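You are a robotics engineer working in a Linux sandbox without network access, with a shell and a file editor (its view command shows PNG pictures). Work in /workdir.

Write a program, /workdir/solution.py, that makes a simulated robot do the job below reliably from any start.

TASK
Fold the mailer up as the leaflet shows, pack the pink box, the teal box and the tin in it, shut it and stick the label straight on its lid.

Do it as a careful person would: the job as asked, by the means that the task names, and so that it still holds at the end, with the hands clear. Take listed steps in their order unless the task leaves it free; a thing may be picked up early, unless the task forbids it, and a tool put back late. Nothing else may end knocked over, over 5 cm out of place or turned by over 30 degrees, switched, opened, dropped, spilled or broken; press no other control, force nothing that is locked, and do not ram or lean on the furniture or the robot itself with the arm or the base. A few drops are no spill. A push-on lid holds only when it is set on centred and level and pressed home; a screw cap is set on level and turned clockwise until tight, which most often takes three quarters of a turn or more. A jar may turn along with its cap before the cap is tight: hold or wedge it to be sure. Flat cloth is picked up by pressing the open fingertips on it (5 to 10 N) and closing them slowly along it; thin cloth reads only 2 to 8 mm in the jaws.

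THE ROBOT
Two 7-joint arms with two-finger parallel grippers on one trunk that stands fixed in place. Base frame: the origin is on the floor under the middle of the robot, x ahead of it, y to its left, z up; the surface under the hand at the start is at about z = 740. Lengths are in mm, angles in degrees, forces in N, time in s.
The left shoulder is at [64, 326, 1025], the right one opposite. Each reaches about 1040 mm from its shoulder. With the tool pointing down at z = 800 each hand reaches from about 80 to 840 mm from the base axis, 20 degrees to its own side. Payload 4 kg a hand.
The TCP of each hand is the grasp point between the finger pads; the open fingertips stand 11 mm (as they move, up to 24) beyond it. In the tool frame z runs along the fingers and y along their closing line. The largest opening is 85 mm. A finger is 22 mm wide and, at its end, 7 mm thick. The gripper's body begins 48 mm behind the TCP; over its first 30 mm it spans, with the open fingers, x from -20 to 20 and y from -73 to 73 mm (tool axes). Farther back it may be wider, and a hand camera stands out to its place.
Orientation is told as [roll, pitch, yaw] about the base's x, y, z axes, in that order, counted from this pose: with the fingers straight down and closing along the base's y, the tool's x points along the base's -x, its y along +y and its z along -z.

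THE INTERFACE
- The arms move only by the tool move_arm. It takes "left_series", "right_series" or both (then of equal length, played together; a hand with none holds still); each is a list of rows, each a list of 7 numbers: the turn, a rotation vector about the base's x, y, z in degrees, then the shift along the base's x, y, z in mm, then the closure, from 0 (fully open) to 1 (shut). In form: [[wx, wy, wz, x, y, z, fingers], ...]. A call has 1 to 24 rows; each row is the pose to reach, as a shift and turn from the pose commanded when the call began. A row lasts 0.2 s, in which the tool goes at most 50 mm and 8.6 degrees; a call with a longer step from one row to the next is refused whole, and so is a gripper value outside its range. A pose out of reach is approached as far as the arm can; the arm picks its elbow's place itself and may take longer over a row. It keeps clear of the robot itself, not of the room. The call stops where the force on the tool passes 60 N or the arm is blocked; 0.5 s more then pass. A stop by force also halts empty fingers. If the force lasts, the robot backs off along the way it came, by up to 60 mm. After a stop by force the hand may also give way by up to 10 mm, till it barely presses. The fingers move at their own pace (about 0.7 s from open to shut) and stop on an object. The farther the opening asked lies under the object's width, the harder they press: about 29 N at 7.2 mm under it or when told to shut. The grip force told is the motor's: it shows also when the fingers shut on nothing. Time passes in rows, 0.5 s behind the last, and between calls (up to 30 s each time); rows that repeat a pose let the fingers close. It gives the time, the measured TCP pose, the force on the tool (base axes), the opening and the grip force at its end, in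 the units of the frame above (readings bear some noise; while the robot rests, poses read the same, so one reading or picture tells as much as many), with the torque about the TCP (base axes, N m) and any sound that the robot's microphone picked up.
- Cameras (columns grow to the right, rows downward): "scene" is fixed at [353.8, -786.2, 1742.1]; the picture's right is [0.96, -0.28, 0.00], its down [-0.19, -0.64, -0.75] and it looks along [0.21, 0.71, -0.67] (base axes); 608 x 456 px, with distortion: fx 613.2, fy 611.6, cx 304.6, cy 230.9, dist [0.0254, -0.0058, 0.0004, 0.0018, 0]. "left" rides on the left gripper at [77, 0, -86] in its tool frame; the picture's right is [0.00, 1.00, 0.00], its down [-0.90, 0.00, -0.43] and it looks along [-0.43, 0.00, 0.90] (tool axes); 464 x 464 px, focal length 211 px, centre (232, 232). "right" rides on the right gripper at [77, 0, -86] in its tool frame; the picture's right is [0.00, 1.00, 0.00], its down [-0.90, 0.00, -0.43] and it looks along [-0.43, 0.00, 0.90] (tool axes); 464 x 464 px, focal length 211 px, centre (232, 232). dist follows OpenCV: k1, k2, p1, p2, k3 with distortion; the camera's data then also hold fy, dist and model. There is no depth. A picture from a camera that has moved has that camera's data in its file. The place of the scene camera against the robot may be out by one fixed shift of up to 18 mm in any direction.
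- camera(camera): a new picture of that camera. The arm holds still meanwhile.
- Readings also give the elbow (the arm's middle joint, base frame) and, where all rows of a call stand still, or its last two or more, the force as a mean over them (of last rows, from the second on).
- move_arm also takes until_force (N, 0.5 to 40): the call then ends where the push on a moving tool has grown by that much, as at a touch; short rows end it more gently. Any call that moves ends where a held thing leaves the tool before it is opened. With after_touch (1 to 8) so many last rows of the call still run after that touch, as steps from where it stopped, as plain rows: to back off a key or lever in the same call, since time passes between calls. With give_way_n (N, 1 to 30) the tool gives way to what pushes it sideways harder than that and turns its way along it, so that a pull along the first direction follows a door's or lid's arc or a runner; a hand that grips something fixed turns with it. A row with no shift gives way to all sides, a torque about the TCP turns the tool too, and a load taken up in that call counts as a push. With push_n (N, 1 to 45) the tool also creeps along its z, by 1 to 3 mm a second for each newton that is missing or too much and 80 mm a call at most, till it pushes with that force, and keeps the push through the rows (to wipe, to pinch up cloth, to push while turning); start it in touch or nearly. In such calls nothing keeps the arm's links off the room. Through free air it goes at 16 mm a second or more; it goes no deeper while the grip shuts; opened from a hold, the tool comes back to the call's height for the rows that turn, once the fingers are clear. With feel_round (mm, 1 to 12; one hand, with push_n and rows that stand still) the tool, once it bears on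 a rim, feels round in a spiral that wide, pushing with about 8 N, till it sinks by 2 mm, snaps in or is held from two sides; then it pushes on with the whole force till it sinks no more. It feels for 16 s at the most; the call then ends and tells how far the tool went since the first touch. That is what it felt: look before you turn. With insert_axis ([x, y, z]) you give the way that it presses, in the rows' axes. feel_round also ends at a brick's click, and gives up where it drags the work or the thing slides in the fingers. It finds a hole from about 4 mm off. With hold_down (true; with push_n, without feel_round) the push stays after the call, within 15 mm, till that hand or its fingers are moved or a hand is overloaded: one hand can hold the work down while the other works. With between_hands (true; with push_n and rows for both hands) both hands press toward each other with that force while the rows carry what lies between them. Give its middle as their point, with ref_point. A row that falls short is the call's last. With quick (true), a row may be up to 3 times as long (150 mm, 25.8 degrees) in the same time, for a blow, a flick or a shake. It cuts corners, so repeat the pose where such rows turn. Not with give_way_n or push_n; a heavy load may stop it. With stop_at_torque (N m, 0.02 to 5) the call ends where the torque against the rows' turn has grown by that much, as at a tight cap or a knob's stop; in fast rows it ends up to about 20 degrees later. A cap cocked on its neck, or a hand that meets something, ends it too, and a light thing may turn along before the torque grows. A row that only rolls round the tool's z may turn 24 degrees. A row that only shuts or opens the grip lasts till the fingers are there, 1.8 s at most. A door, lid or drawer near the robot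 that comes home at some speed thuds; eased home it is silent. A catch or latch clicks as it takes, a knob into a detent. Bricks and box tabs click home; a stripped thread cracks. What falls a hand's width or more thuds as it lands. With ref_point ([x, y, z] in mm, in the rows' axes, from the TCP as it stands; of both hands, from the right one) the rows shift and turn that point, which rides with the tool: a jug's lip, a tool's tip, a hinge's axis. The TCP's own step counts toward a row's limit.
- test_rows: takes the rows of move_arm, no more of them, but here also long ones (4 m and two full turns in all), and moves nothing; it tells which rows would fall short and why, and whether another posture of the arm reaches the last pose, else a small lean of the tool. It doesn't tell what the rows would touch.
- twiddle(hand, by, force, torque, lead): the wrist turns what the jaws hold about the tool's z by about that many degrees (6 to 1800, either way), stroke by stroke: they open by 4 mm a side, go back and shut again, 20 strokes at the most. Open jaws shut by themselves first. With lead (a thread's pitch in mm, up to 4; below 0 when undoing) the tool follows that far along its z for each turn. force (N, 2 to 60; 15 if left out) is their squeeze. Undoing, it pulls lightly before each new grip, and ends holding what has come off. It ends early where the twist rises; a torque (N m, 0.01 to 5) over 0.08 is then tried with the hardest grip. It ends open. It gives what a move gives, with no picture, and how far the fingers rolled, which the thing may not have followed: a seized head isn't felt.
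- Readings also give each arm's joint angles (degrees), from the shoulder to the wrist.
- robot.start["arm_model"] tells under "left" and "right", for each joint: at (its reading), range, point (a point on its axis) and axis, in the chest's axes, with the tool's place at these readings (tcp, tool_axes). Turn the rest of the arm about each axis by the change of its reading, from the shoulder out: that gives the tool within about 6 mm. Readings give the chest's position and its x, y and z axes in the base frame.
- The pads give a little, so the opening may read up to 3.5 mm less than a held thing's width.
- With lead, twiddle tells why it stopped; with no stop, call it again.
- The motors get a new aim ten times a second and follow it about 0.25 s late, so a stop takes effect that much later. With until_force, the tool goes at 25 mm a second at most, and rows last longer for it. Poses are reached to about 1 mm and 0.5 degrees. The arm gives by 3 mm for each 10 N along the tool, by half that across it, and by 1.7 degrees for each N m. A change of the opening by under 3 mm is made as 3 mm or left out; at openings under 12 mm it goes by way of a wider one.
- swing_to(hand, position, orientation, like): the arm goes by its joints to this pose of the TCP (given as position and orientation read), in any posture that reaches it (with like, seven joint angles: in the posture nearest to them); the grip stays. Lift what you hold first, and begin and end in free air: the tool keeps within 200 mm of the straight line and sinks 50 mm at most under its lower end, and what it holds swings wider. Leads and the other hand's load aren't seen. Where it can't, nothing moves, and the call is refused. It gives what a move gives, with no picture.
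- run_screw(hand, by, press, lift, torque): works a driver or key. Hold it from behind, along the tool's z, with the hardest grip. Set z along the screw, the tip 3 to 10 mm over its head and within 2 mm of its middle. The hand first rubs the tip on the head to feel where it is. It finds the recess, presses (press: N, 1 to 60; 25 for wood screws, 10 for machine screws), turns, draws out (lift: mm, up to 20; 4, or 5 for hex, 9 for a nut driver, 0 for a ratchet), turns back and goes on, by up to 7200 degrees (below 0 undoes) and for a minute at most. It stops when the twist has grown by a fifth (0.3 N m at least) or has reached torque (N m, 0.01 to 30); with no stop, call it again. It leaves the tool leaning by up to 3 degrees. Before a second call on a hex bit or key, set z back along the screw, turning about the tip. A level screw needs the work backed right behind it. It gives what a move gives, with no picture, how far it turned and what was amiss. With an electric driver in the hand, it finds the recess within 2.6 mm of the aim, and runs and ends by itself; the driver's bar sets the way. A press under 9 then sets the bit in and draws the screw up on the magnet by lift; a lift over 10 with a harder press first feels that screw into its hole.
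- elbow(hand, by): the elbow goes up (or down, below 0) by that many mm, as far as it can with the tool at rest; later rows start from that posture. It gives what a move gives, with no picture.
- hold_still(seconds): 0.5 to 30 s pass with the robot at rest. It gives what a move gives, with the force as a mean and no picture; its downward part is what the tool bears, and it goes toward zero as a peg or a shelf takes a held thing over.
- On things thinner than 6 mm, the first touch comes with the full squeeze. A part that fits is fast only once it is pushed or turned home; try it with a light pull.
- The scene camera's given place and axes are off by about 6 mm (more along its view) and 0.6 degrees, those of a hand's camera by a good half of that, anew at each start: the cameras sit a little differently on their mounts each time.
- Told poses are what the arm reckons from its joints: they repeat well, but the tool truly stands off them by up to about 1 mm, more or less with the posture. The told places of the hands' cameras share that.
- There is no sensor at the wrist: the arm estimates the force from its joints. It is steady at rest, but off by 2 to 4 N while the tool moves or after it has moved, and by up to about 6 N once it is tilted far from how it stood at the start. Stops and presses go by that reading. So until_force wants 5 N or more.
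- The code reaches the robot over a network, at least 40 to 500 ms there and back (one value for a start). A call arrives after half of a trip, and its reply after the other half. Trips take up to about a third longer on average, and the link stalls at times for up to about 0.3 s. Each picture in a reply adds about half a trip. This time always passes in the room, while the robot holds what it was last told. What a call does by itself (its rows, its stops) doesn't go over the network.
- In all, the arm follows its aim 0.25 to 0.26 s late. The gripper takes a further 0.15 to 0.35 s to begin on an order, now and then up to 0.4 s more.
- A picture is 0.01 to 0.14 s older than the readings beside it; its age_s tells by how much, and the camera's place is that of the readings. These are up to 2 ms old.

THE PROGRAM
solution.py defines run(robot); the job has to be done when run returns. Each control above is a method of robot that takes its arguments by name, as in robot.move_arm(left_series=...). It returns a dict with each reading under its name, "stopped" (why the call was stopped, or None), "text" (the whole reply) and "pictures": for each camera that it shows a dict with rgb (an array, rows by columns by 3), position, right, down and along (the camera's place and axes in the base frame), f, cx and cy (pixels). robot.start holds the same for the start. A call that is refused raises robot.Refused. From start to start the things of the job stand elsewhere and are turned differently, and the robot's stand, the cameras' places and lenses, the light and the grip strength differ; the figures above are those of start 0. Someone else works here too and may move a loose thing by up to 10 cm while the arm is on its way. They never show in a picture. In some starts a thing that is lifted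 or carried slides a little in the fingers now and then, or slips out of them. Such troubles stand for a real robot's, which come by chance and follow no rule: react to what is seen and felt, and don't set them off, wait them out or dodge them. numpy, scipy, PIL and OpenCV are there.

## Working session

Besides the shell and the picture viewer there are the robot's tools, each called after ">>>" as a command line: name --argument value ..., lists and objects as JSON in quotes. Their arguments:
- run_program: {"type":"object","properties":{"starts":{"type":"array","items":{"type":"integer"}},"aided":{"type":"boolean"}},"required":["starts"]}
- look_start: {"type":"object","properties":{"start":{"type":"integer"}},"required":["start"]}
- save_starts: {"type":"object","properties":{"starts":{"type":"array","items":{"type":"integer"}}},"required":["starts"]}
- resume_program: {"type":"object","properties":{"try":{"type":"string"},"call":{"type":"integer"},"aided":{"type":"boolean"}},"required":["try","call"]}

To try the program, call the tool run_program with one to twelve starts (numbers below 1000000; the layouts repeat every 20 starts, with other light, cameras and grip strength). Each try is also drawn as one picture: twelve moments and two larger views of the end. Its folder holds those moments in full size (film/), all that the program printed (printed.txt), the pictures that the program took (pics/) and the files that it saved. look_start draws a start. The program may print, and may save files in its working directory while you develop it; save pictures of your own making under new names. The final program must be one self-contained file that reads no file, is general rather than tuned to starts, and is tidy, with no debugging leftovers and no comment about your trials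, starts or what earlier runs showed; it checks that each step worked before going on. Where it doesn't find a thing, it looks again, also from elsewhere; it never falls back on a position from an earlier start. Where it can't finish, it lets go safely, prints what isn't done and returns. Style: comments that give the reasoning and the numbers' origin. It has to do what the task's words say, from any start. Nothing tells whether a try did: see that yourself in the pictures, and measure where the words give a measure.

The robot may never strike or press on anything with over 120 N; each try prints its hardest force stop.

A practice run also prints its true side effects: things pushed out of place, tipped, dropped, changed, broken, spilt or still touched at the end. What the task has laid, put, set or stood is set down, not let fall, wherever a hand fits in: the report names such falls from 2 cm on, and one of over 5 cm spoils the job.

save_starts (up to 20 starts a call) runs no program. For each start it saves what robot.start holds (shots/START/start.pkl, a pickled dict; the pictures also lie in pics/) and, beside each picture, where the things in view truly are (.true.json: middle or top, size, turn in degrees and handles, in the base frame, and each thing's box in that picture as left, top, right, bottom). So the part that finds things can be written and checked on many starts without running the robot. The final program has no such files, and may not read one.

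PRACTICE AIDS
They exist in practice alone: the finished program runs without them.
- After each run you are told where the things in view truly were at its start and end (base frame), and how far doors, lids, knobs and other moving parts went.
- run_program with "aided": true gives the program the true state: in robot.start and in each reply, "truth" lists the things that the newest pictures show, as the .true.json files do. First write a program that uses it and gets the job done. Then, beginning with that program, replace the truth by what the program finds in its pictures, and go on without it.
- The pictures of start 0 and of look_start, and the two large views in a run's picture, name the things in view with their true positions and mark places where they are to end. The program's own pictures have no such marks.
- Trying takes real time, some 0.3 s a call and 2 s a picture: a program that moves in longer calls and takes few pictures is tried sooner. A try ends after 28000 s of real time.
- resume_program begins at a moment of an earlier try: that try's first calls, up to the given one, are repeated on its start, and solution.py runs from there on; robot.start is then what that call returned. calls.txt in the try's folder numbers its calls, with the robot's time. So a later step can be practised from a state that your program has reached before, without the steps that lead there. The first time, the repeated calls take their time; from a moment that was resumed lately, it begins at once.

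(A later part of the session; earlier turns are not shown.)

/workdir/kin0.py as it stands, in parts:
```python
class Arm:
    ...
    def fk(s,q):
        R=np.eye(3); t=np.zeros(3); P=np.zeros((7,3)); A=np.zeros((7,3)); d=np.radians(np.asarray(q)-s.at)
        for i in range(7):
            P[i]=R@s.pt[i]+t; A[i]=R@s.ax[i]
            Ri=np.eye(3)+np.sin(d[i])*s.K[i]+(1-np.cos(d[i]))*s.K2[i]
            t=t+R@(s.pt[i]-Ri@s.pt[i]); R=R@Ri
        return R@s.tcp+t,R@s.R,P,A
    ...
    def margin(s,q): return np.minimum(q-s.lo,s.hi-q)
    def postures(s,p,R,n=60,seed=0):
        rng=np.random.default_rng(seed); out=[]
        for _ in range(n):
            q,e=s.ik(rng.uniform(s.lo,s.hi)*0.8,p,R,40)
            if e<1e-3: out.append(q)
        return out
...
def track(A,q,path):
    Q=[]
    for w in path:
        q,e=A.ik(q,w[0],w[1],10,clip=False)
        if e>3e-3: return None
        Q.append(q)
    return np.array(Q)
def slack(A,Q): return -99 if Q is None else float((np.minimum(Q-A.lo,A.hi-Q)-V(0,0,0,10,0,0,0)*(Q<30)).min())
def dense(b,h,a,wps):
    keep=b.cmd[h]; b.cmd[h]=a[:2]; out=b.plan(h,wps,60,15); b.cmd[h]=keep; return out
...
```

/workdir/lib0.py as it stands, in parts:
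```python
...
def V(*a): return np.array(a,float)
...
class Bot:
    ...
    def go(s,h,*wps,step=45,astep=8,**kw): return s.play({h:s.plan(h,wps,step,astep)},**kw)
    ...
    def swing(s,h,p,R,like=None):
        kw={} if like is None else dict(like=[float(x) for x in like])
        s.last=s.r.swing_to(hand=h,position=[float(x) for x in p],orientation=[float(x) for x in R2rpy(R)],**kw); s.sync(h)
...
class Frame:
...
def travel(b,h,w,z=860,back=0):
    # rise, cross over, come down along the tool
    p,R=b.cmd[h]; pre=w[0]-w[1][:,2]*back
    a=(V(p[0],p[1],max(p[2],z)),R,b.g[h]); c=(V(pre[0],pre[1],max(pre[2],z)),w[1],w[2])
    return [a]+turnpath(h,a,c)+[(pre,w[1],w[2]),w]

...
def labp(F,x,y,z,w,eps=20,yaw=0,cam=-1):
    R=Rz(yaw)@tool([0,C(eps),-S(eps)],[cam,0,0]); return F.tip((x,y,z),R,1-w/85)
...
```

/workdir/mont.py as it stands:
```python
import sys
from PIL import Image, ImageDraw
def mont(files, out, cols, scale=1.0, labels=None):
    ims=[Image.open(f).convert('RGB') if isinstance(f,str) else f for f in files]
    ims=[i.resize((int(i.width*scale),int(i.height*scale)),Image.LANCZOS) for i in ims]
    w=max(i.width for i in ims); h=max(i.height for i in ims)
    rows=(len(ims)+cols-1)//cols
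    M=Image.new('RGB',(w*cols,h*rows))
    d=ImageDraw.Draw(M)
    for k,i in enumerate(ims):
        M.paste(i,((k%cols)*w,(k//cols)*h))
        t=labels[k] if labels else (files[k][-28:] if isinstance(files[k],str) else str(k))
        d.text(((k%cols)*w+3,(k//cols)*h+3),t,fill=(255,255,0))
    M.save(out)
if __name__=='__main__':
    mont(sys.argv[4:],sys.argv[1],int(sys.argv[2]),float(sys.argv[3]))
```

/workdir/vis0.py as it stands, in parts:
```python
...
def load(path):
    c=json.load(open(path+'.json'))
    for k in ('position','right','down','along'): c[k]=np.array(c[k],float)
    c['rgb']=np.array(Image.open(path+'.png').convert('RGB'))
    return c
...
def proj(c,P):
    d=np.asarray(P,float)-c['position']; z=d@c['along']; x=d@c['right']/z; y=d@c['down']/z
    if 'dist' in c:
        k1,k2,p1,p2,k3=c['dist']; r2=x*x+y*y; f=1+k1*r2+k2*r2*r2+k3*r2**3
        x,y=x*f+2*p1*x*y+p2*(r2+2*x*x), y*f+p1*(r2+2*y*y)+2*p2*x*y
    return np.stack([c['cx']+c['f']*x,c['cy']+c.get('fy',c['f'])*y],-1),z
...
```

```bash
cd /workdir && cat > t3.py <<'EOF'
import pickle
exec(open('lib0.py').read()); exec(open('kin0.py').read())
start=pickle.load(open('shots/18/start.pkl','rb'))
A=Arm(start,'right')
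def bestq(path,n=14):
    best=(-99,None)
    for q in A.postures(*path[0][:2],n=n):
        Q=track(A,q,path); m=slack(A,Q)
        if m>best[0] and A.fk(q)[2][3][2]>950: best=(m,q,A.fk(q)[2][3])
    return best
M=Frame([600,0,740],-90)
LL=[(670,-181,-114),(543,-398,-62),(569,-350,-126),(476,-314,-121),(773,-397,-120),(641,-356,-55),(570,-342,-90)]
for eps in (20,30,40):
  for yaw in (0,30,50):
    for cam in (-1,1):
        print(eps,yaw,cam,'box',round(bestq([labp(M,34,-13,62,0,eps,yaw,cam)])[0]),'labels',[round(bestq([labp(Frame([x,y,740],a),15,-17,75,0,eps,yaw,cam)])[0]) for x,y,a in LL])
EOF
time python3 t3.py
```

```text
20 0 -1 box 25 labels [34, 16, 12, -99, 36, 31, -99]
20 0 1 box 27 labels [33, 16, 12, -99, 36, 31, -99]
20 30 -1 box 11 labels [12, 44, -99, -99, 27, 36, 10]
20 30 1 box 13 labels [13, 43, -99, -99, 30, 41, 12]
20 50 -1 box 20 labels [13, 31, -99, -99, 37, 25, 31]
20 50 1 box 21 labels [16, 44, -99, -99, 38, 33, 32]
30 0 -1 box 25 labels [34, 15, 11, -99, 38, 31, -99]
30 0 1 box 27 labels [34, 15, 11, -99, 39, 31, -99]
30 30 -1 box 13 labels [14, 36, -99, -99, 30, 39, 9]
30 30 1 box 16 labels [16, 44, -99, -99, 32, 50, 12]
30 50 -1 box 20 labels [16, 32, -99, -99, 39, 27, 30]
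30 50 1 box 22 labels [18, 51, -99, -99, 41, 40, 30]
40 0 -1 box 29 labels [37, 16, 13, -99, 44, 32, 0]
40 0 1 box 31 labels [36, 16, 13, -99, 44, 33, 1]
40 30 -1 box 20 labels [21, 40, -99, -99, 37, 53, 14]
40 30 1 box 21 labels [22, 42, -99, -99, 38, 59, 14]
40 50 -1 box 26 labels [23, 38, 3, -99, 45, 36, 30]
40 50 1 box 26 labels [23, 57, 3, -99, 46, 45, 30]
real	0m13.166s
user	0m13.236s
sys	0m0.064s
```

```bash
cd /workdir && cat >> kin0.py <<'EOF'
def approach(b,h,path,z=860,back=0,need=15):
    A=b.arms[h]; s=1 if h=='right' else -1
    tr=travel(b,h,path[0],z,back); now=np.array(b.last[h+'_joint angles'])
    m=slack(A,track(A,now,dense(b,h,b.cmd[h],tr+path[1:])))
    if m<need:
        p,R=b.cmd[h]; R1=path[0][1]; P=V(500,-s*270,1000)+V(200,0,0)*max(0,R1[0,2])
        b.go(h,(V(p[0],p[1],max(p[2],z,900)),),(V(520,-s*270,1000),))
        w0=(P,R1,b.g[h]); keep=b.cmd[h]; b.cmd[h]=w0[:2]; tr=travel(b,h,path[0],z,back); b.cmd[h]=keep
        full=dense(b,h,w0,tr+path[1:]); best=None; now=np.array(b.last[h+'_joint angles'])
        for q in A.postures(P,R1,40):
            el=A.fk(q)[2][3]
            if el[2]<1000 or -s*el[1]<230 or q[1]<0: continue
            sc=min(slack(A,track(A,q,full)),A.margin(q).min(),35)-np.abs(q-now).max()/25
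            if best is None or sc>best[0]: best=(sc,q)
        print('  reposture',h,round(m),'->',round(best[0]),best[1].round())
        b.swing(h,P,R1,best[1])
    b.go(h,*travel(b,h,path[0],z,back))
EOF
cat lib0.py kin0.py exp/e35.py > solution.py; python3 fake.py 2>&1 | cut -c1-150 | grep -v "^[0-9a-z-]* t[0-9]* label"
```

```text
  reposture right 6 -> 2 [-34.  38. -43. 124.   5. -40. 114.]
  reposture left 0 -> 10 [ -41.   66.  -22.   90.  123. -100.  -32.]
  reposture left -93 -> 28 [-35.  31. -41.  88.  -6.  71. -94.]
lpress t66  |l [-4. 17. 49.] F[0. 0. 0.] |r [ 34.  -14.5  62. ] F[0. 0. 0.]
  reposture left -3 -> 14 [-41.  61. -21.  91. 125. -96. -35.]
 t89 
t 89.5 calls 29
```

>>> resume_program --try "043_start18" --call 231 --aided true

```text
start 18: the program crashed; ended at 704 s after 18 calls; force stops 0; side effects: rp label is still touched; picture: runs/045_start18/film.png
truly, at the start (base frame, mm): mailer middle [630.0, -2.0, 741.0], turned -86.0 degrees; pink box middle [584.0, 373.0, 752.0], turned -131.0 degrees; mailer inside top [634.0, -2.0, 743.0], turned -86.0 degrees; teal box middle [775.0, 326.0, 752.0], turned -16.0 degrees; tin middle [676.0, 306.0, 750.0], turned -158.0 degrees; label middle [673.0, -331.0, 816.0], turned -74.0 degrees; mailer right front ear middle [565.0, -118.0, 741.0], turned to -0.0 degrees (shut 90.0, open 0.0); mailer left inner wall middle [618.0, 170.0, 741.0], turned to 0.0 degrees (shut 90.0, open 0.0); mailer left front ear middle [550.0, 103.0, 741.0], turned to -0.0 degrees (shut 90.0, open 0.0); mailer left wall top middle [620.0, 143.0, 741.0], turned to 0.0 degrees (shut 90.0, open 0.0); mailer front wall middle [556.0, -7.0, 741.0], turned to 0.0 degrees (shut 90.0, open 0.0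); mailer left outer wall middle [622.0, 115.0, 741.0], turned to -0.0 degrees (shut 90.0, open 0.0); mailer right outer wall middle [638.0, -120.0, 741.0], turned to -0.0 degrees (shut 90.0, open 0.0); mailer right wall top middle [640.0, -148.0, 741.0], turned to 0.0 degrees (shut 90.0, open 0.0); mailer right inner wall middle [642.0, -175.0, 741.0], turned to 0.0 degrees (shut 90.0, open 0.0); mailer left back ear middle [695.0, 114.0, 741.0], turned to 0.0 degrees (shut 90.0, open 0.0)
truly, at the end (base frame, mm): label middle [615.0, -23.0, 842.0], turned -90.0 degrees; mailer lid middle [611.0, -2.0, 789.0], turned to 91.1 degrees (shut 90.0, open 0.0); mailer right wall top middle [613.0, -92.0, 791.0], turned to 89.8 degrees (shut 90.0, open 0.0); mailer tuck flap middle [563.0, -4.0, 766.0], turned to 88.4 degrees (shut 90.0, open 0.0); mailer front wall middle [560.0, -4.0, 766.0], turned to 89.3 degrees (shut 90.0, open 0.0); mailer right inner wall middle [613.0, -89.0, 767.0], turned to 89.3 degrees (shut 90.0, open 0.0); mailer right outer wall middle [613.0, -96.0, 766.0], turned to 89.4 degrees (shut 90.0, open 0.0); mailer back wall middle [659.0, -1.0, 766.0], turned to 91.2 degrees (shut 90.0, open 0.0); mailer left wall top middle [607.0, 88.0, 790.0], turned to 93.5 degrees (shut 90.0, open 0.0); mailer left lid wing middle [608.0, 78.0, 771.0], turned to 97.3 degrees (shut 90.0, open 0.0); mailer left inner wall middle [607.0, 84.0, 766.0], turned to 85.6 degrees (shut 90.0, open 0.0); mailer left outer wall middle [607.0, 91.0, 766.0], turned to 89.4 degrees (shut 90.0, open 0.0); label feeder middle [691.0, -327.0, 777.0], turned -77.0 degrees; leaflet middle [999.0, -77.0, 873.0], turned -97.0 degrees
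truly, parts that move: mailer right front ear turns from 90 (shut) to 0 (open) degrees: -0 at the start, -0 to -0 on the way, -0 at the end; mailer left inner wall turns from 90 (shut) to 0 (open) degrees: 0 at the start, 0 to 85.6 on the way, 85.6 at the end; mailer left front ear turns from 90 (shut) to 0 (open) degrees: -0 at the start, -0 to -0 on the way, -0 at the end; mailer left wall top turns from 90 (shut) to 0 (open) degrees: 0 at the start, 0 to 93.5 on the way, 93.5 at the end; mailer front wall turns from 90 (shut) to 0 (open) degrees: 0 at the start, 0 to 89.3 on the way, 89.3 at the end; mailer left outer wall turns from 90 (shut) to 0 (open) degrees: -0 at the start, -0 to 89.5 on the way, 89.4 at the end; mailer right outer wall turns from 90 (shut) to 0 (open) degrees: -0 at the start, -0 to 89.4 on the way, 89.4 at the end; mailer right wall top turns from 90 (shut) to 0 (open) degrees: 0 at the start, 0 to 89.8 on the way, 89.8 at the end
  reposture right 7 -> 2 [-34.  38. -43. 124.   5. -40. 114.]
at t691 label (array([ 0.,  0., 76.]), 0, 0) tip [ 14.1 -17.2  75.7] F [0.5 6.5 0.5] gap 21.2
shut t694 label (array([ 0.,  0., 79.]), 0, 0) tip [ 14.5 -16.7  77.8] F [0.4 5.8 3.6] gap 0.4
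8 t695 label (array([ 0.,  0., 79.]), 0, 0) tip [ 14.4 -16.8  78.1] F [ 2.1 10.1 -9.5] gap 0.4
25 t697 label (array([-0.1,  3.2, 90. ]), 0, 5) tip [ 13.2 -13.9  91.1] F [ -0.4  12.2 -14.4] gap 1.6
60 t699 label (array([  0.8,   2.9, 131. ]), -2, 19) tip [ 13.7 -15.  137.4] F [2.2 6.5 1.1] gap 0.4
over t701 label (array([ 21.2,   4.3, 101. ]), -3, 23) tip [ 34.2 -13.8 109.5] F [-0.8  5.6  2. ] gap 0.4
  reposture left 2 -> 10 [ -41.   66.  -22.   90.  122. -100.  -32.]
Traceback (most recent call last):
  File "solution.py", line 653, in run
    w=campose(M.p(-110,10,110),M.p(19,0,80)); approach(b,'left',[(w[0],w[1],1)],z=900); b.pic('left')
                                              ~~~~~~~~^^^^^^^^^^^^^^^^^^^^^^^^^^^^^^^^
  File "solution.py", line 637, in approach
    b.swing(h,P,R1,best[1])
    ~~~~~~~^^^^^^^^^^^^^^^^
  File "solution.py", line 63, in swing
    s.last=s.r.swing_to(hand=h,position=[float(x) for x in p],orientation=[float(x) for x in R2rpy(R)],**kw); s.sync(h)
           ~~~~~~~~~~~~^^^^^^^^^^^^^^^^^^^^^^^^^^^^^^^^^^^^^^^^^^^^^^^^^^^^^^^^^^^^^^^^^^^^^^^^^^^^^^^^^^^^^
Refused: it found no way there; nothing moved
```

```bash
cd /workdir && ls runs/045_start18/pics/*.png && python3 mont.py v/m.png 3 1 $(ls runs/045_start18/pics/*_right.png) runs/045_start18/film/11*.png; cat runs/045_start18/calls.txt | tail -18
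```

```text
runs/045_start18/pics/290_right.png
runs/045_start18/pics/293_right.png
runs/045_start18/pics/298_right.png
runs/045_start18/pics/301_right.png
runs/045_start18/pics/303_right.png
runs/045_start18/pics/305_right.png
231 671.4 s camera
232 673.0 s move_arm
233 677.2 s move_arm
234 677.4 s camera
235 679.2 s move_arm
236 686.7 s swing_to
237 689.0 s move_arm
238 691.0 s move_arm
239 691.2 s camera
240 693.6 s move_arm
241 694.8 s move_arm
242 695.0 s camera
243 696.8 s move_arm
244 696.9 s camera
245 698.7 s move_arm
246 698.8 s camera
247 701.2 s move_arm
248 703.1 s move_arm
```

View /workdir/v/m.png

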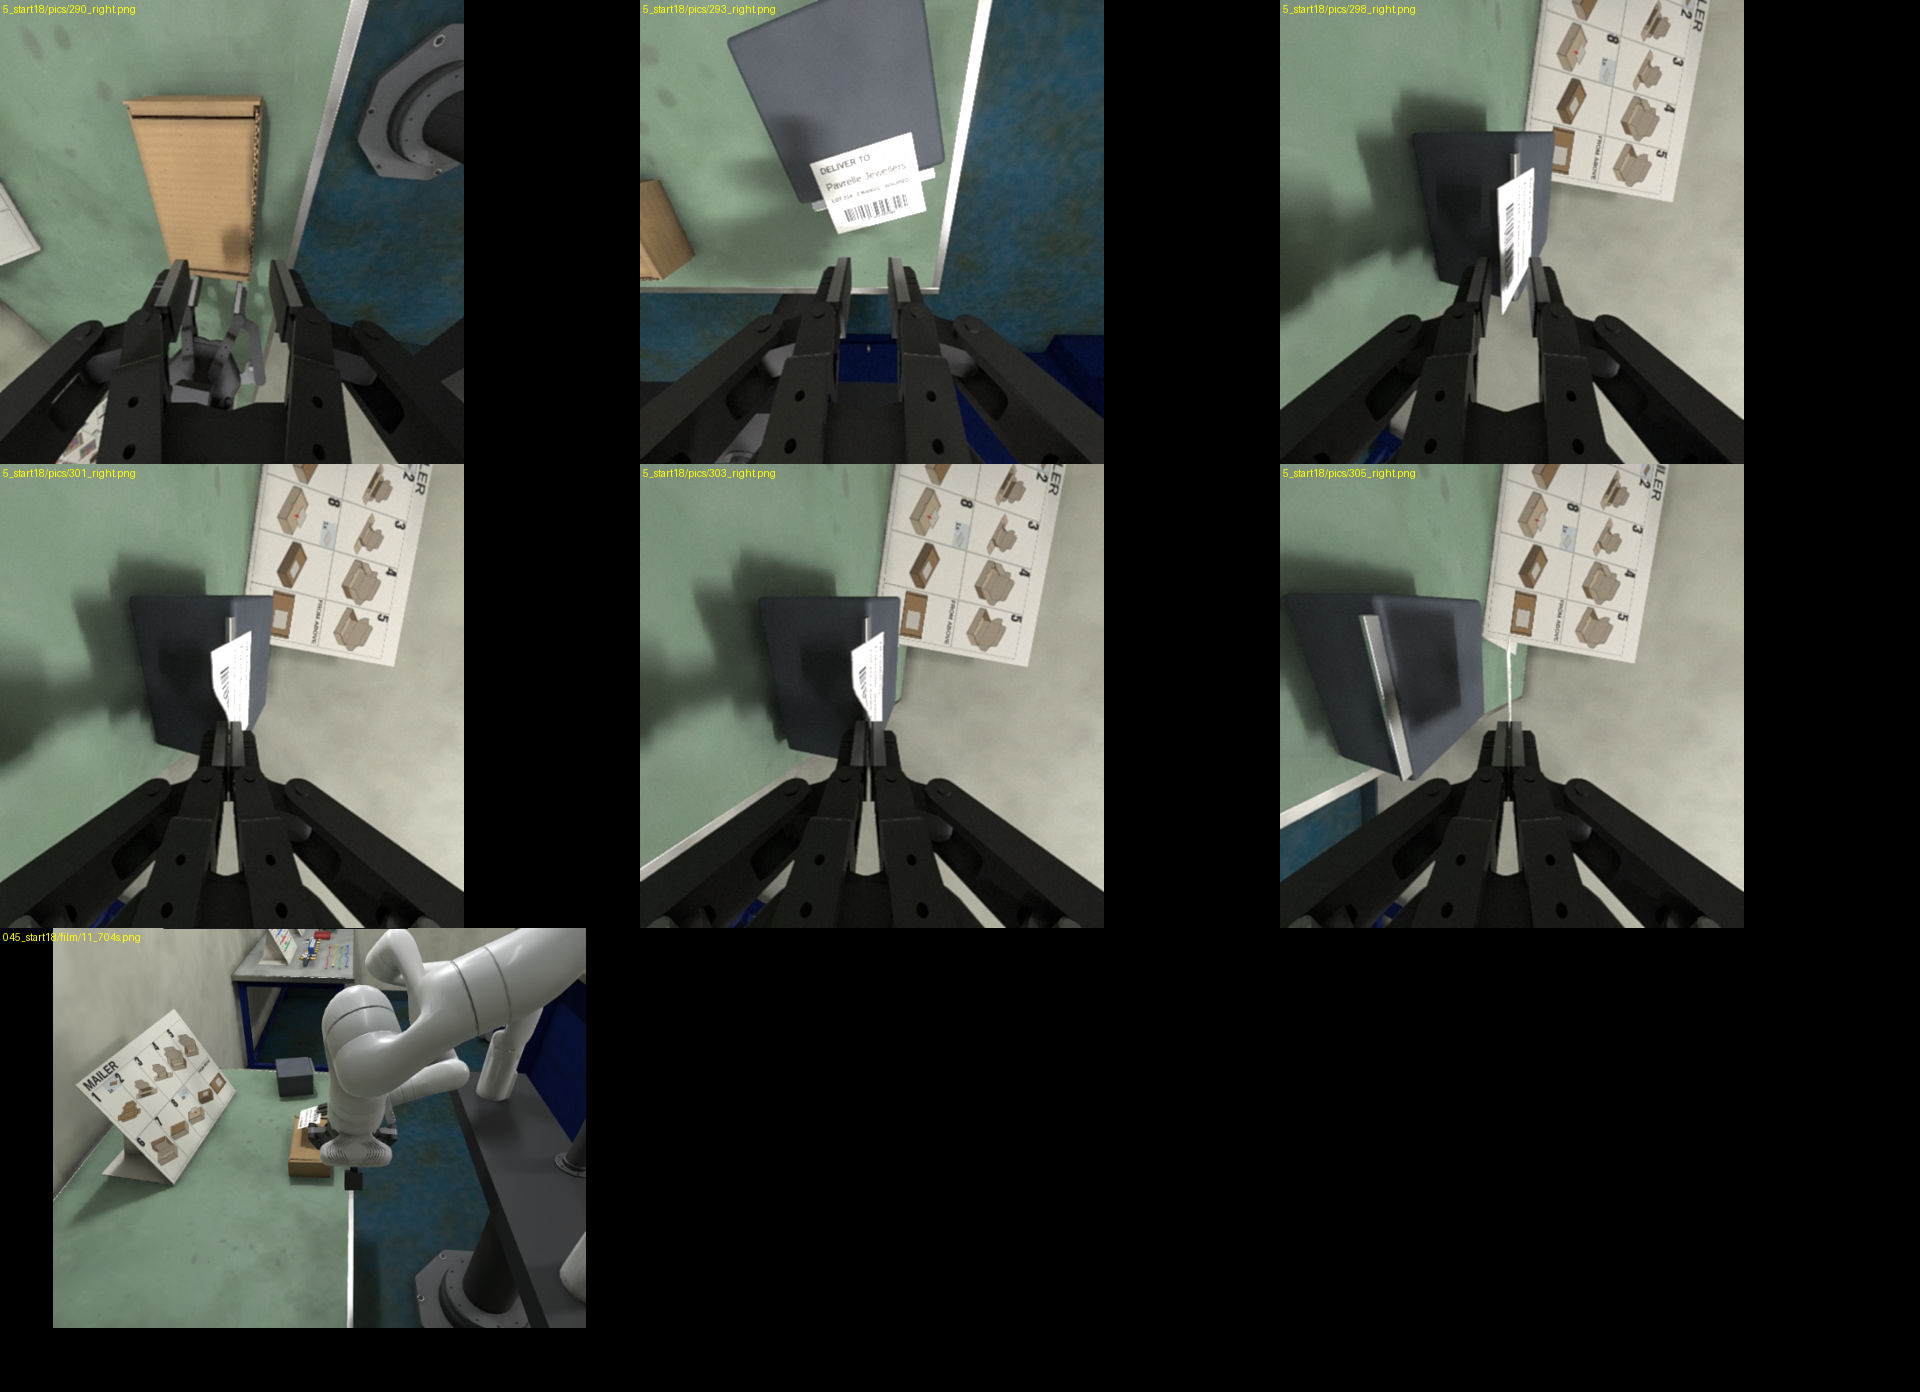

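```bash
cd /workdir && python3 - <<'EOF'
from vis0 import *
import numpy as np
from PIL import Image, ImageDraw
a=np.radians(-74); R=np.array([[np.cos(a),-np.sin(a),0],[np.sin(a),np.cos(a),0],[0,0,1]]); o=np.array([673,-331,740.])
ims=[]
for n,box in (('293',(150,110,320,250)),('298',(170,120,300,330)),('301',(170,120,300,330))):
    c=load(f'runs/045_start18/pics/{n}_right'); k=4
    im=Image.fromarray(c['rgb']).crop(box); im=im.resize((im.width*k,im.height*k),Image.BICUBIC); d=ImageDraw.Draw(im)
    def L(P,col):
        uv,_=proj(c,np.array(P,float)@R.T+o); uv=(uv+0.5-box[:2])*k; d.line([tuple(p) for p in uv],fill=col)
    L([(-38,-30,75.5),(38,-30,75.5),(38,30,75.5),(-38,30,75.5),(-38,-30,75.5)],'red')
    L([(-60,-6,75),(60,-6,75),(60,-6,0),(-60,-6,0),(-60,-6,75)],'yellow')
    ims.append(im)
W=sum(i.width for i in ims); M=Image.new('RGB',(W,max(i.height for i in ims))); x=0
for i in ims: M.paste(i,(x,0)); x+=i.width
M.save('v/m.png')
EOF
```

```text
(no output)
```

View /workdir/v/m.png

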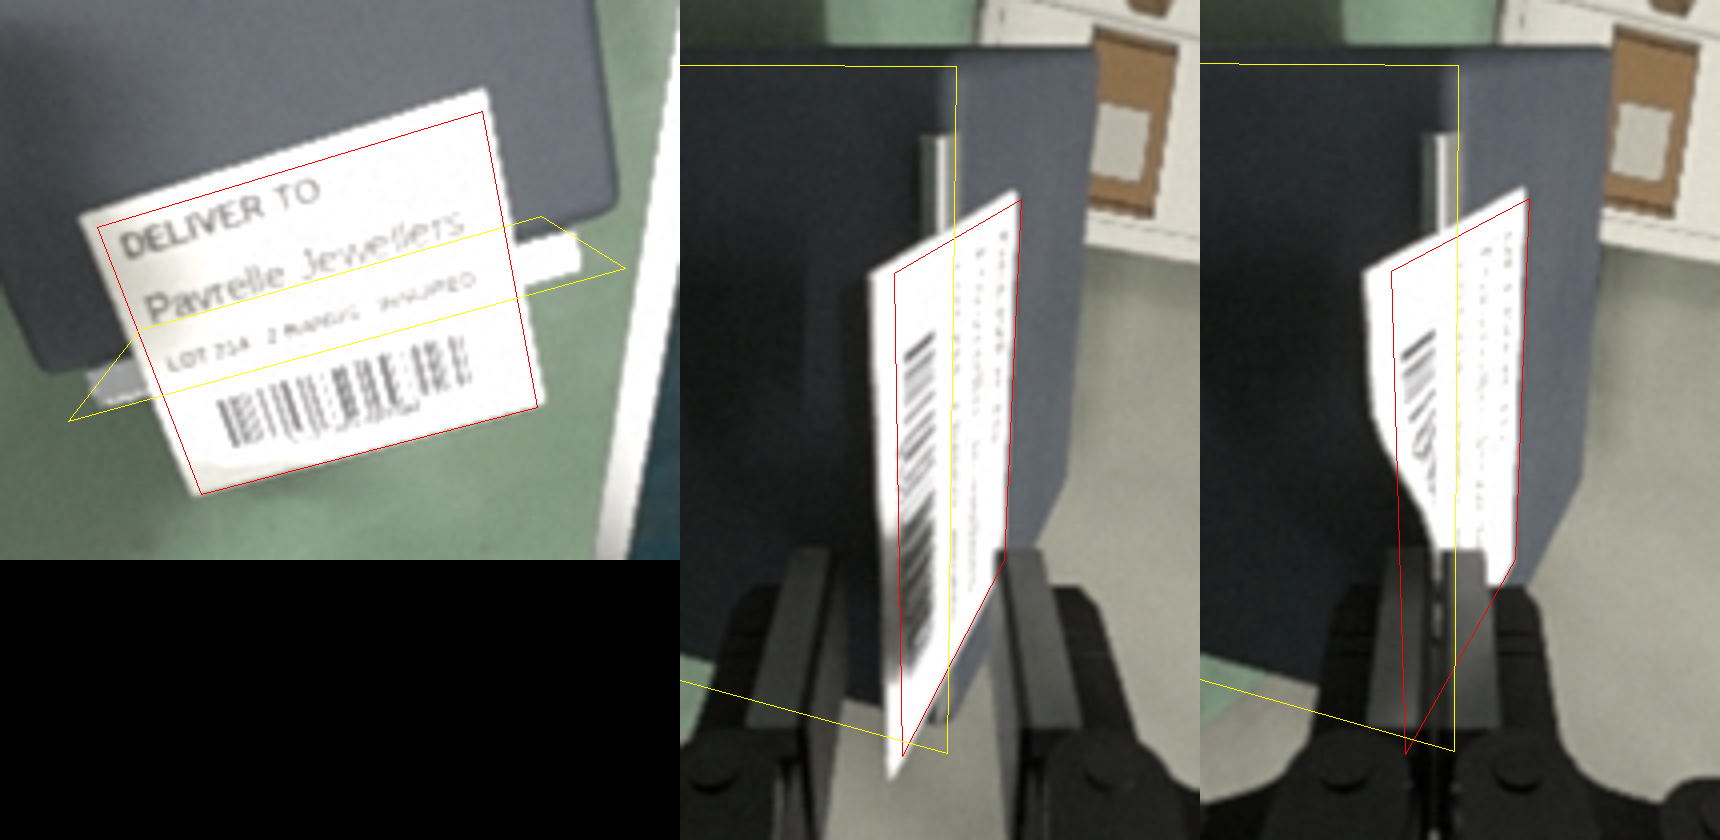

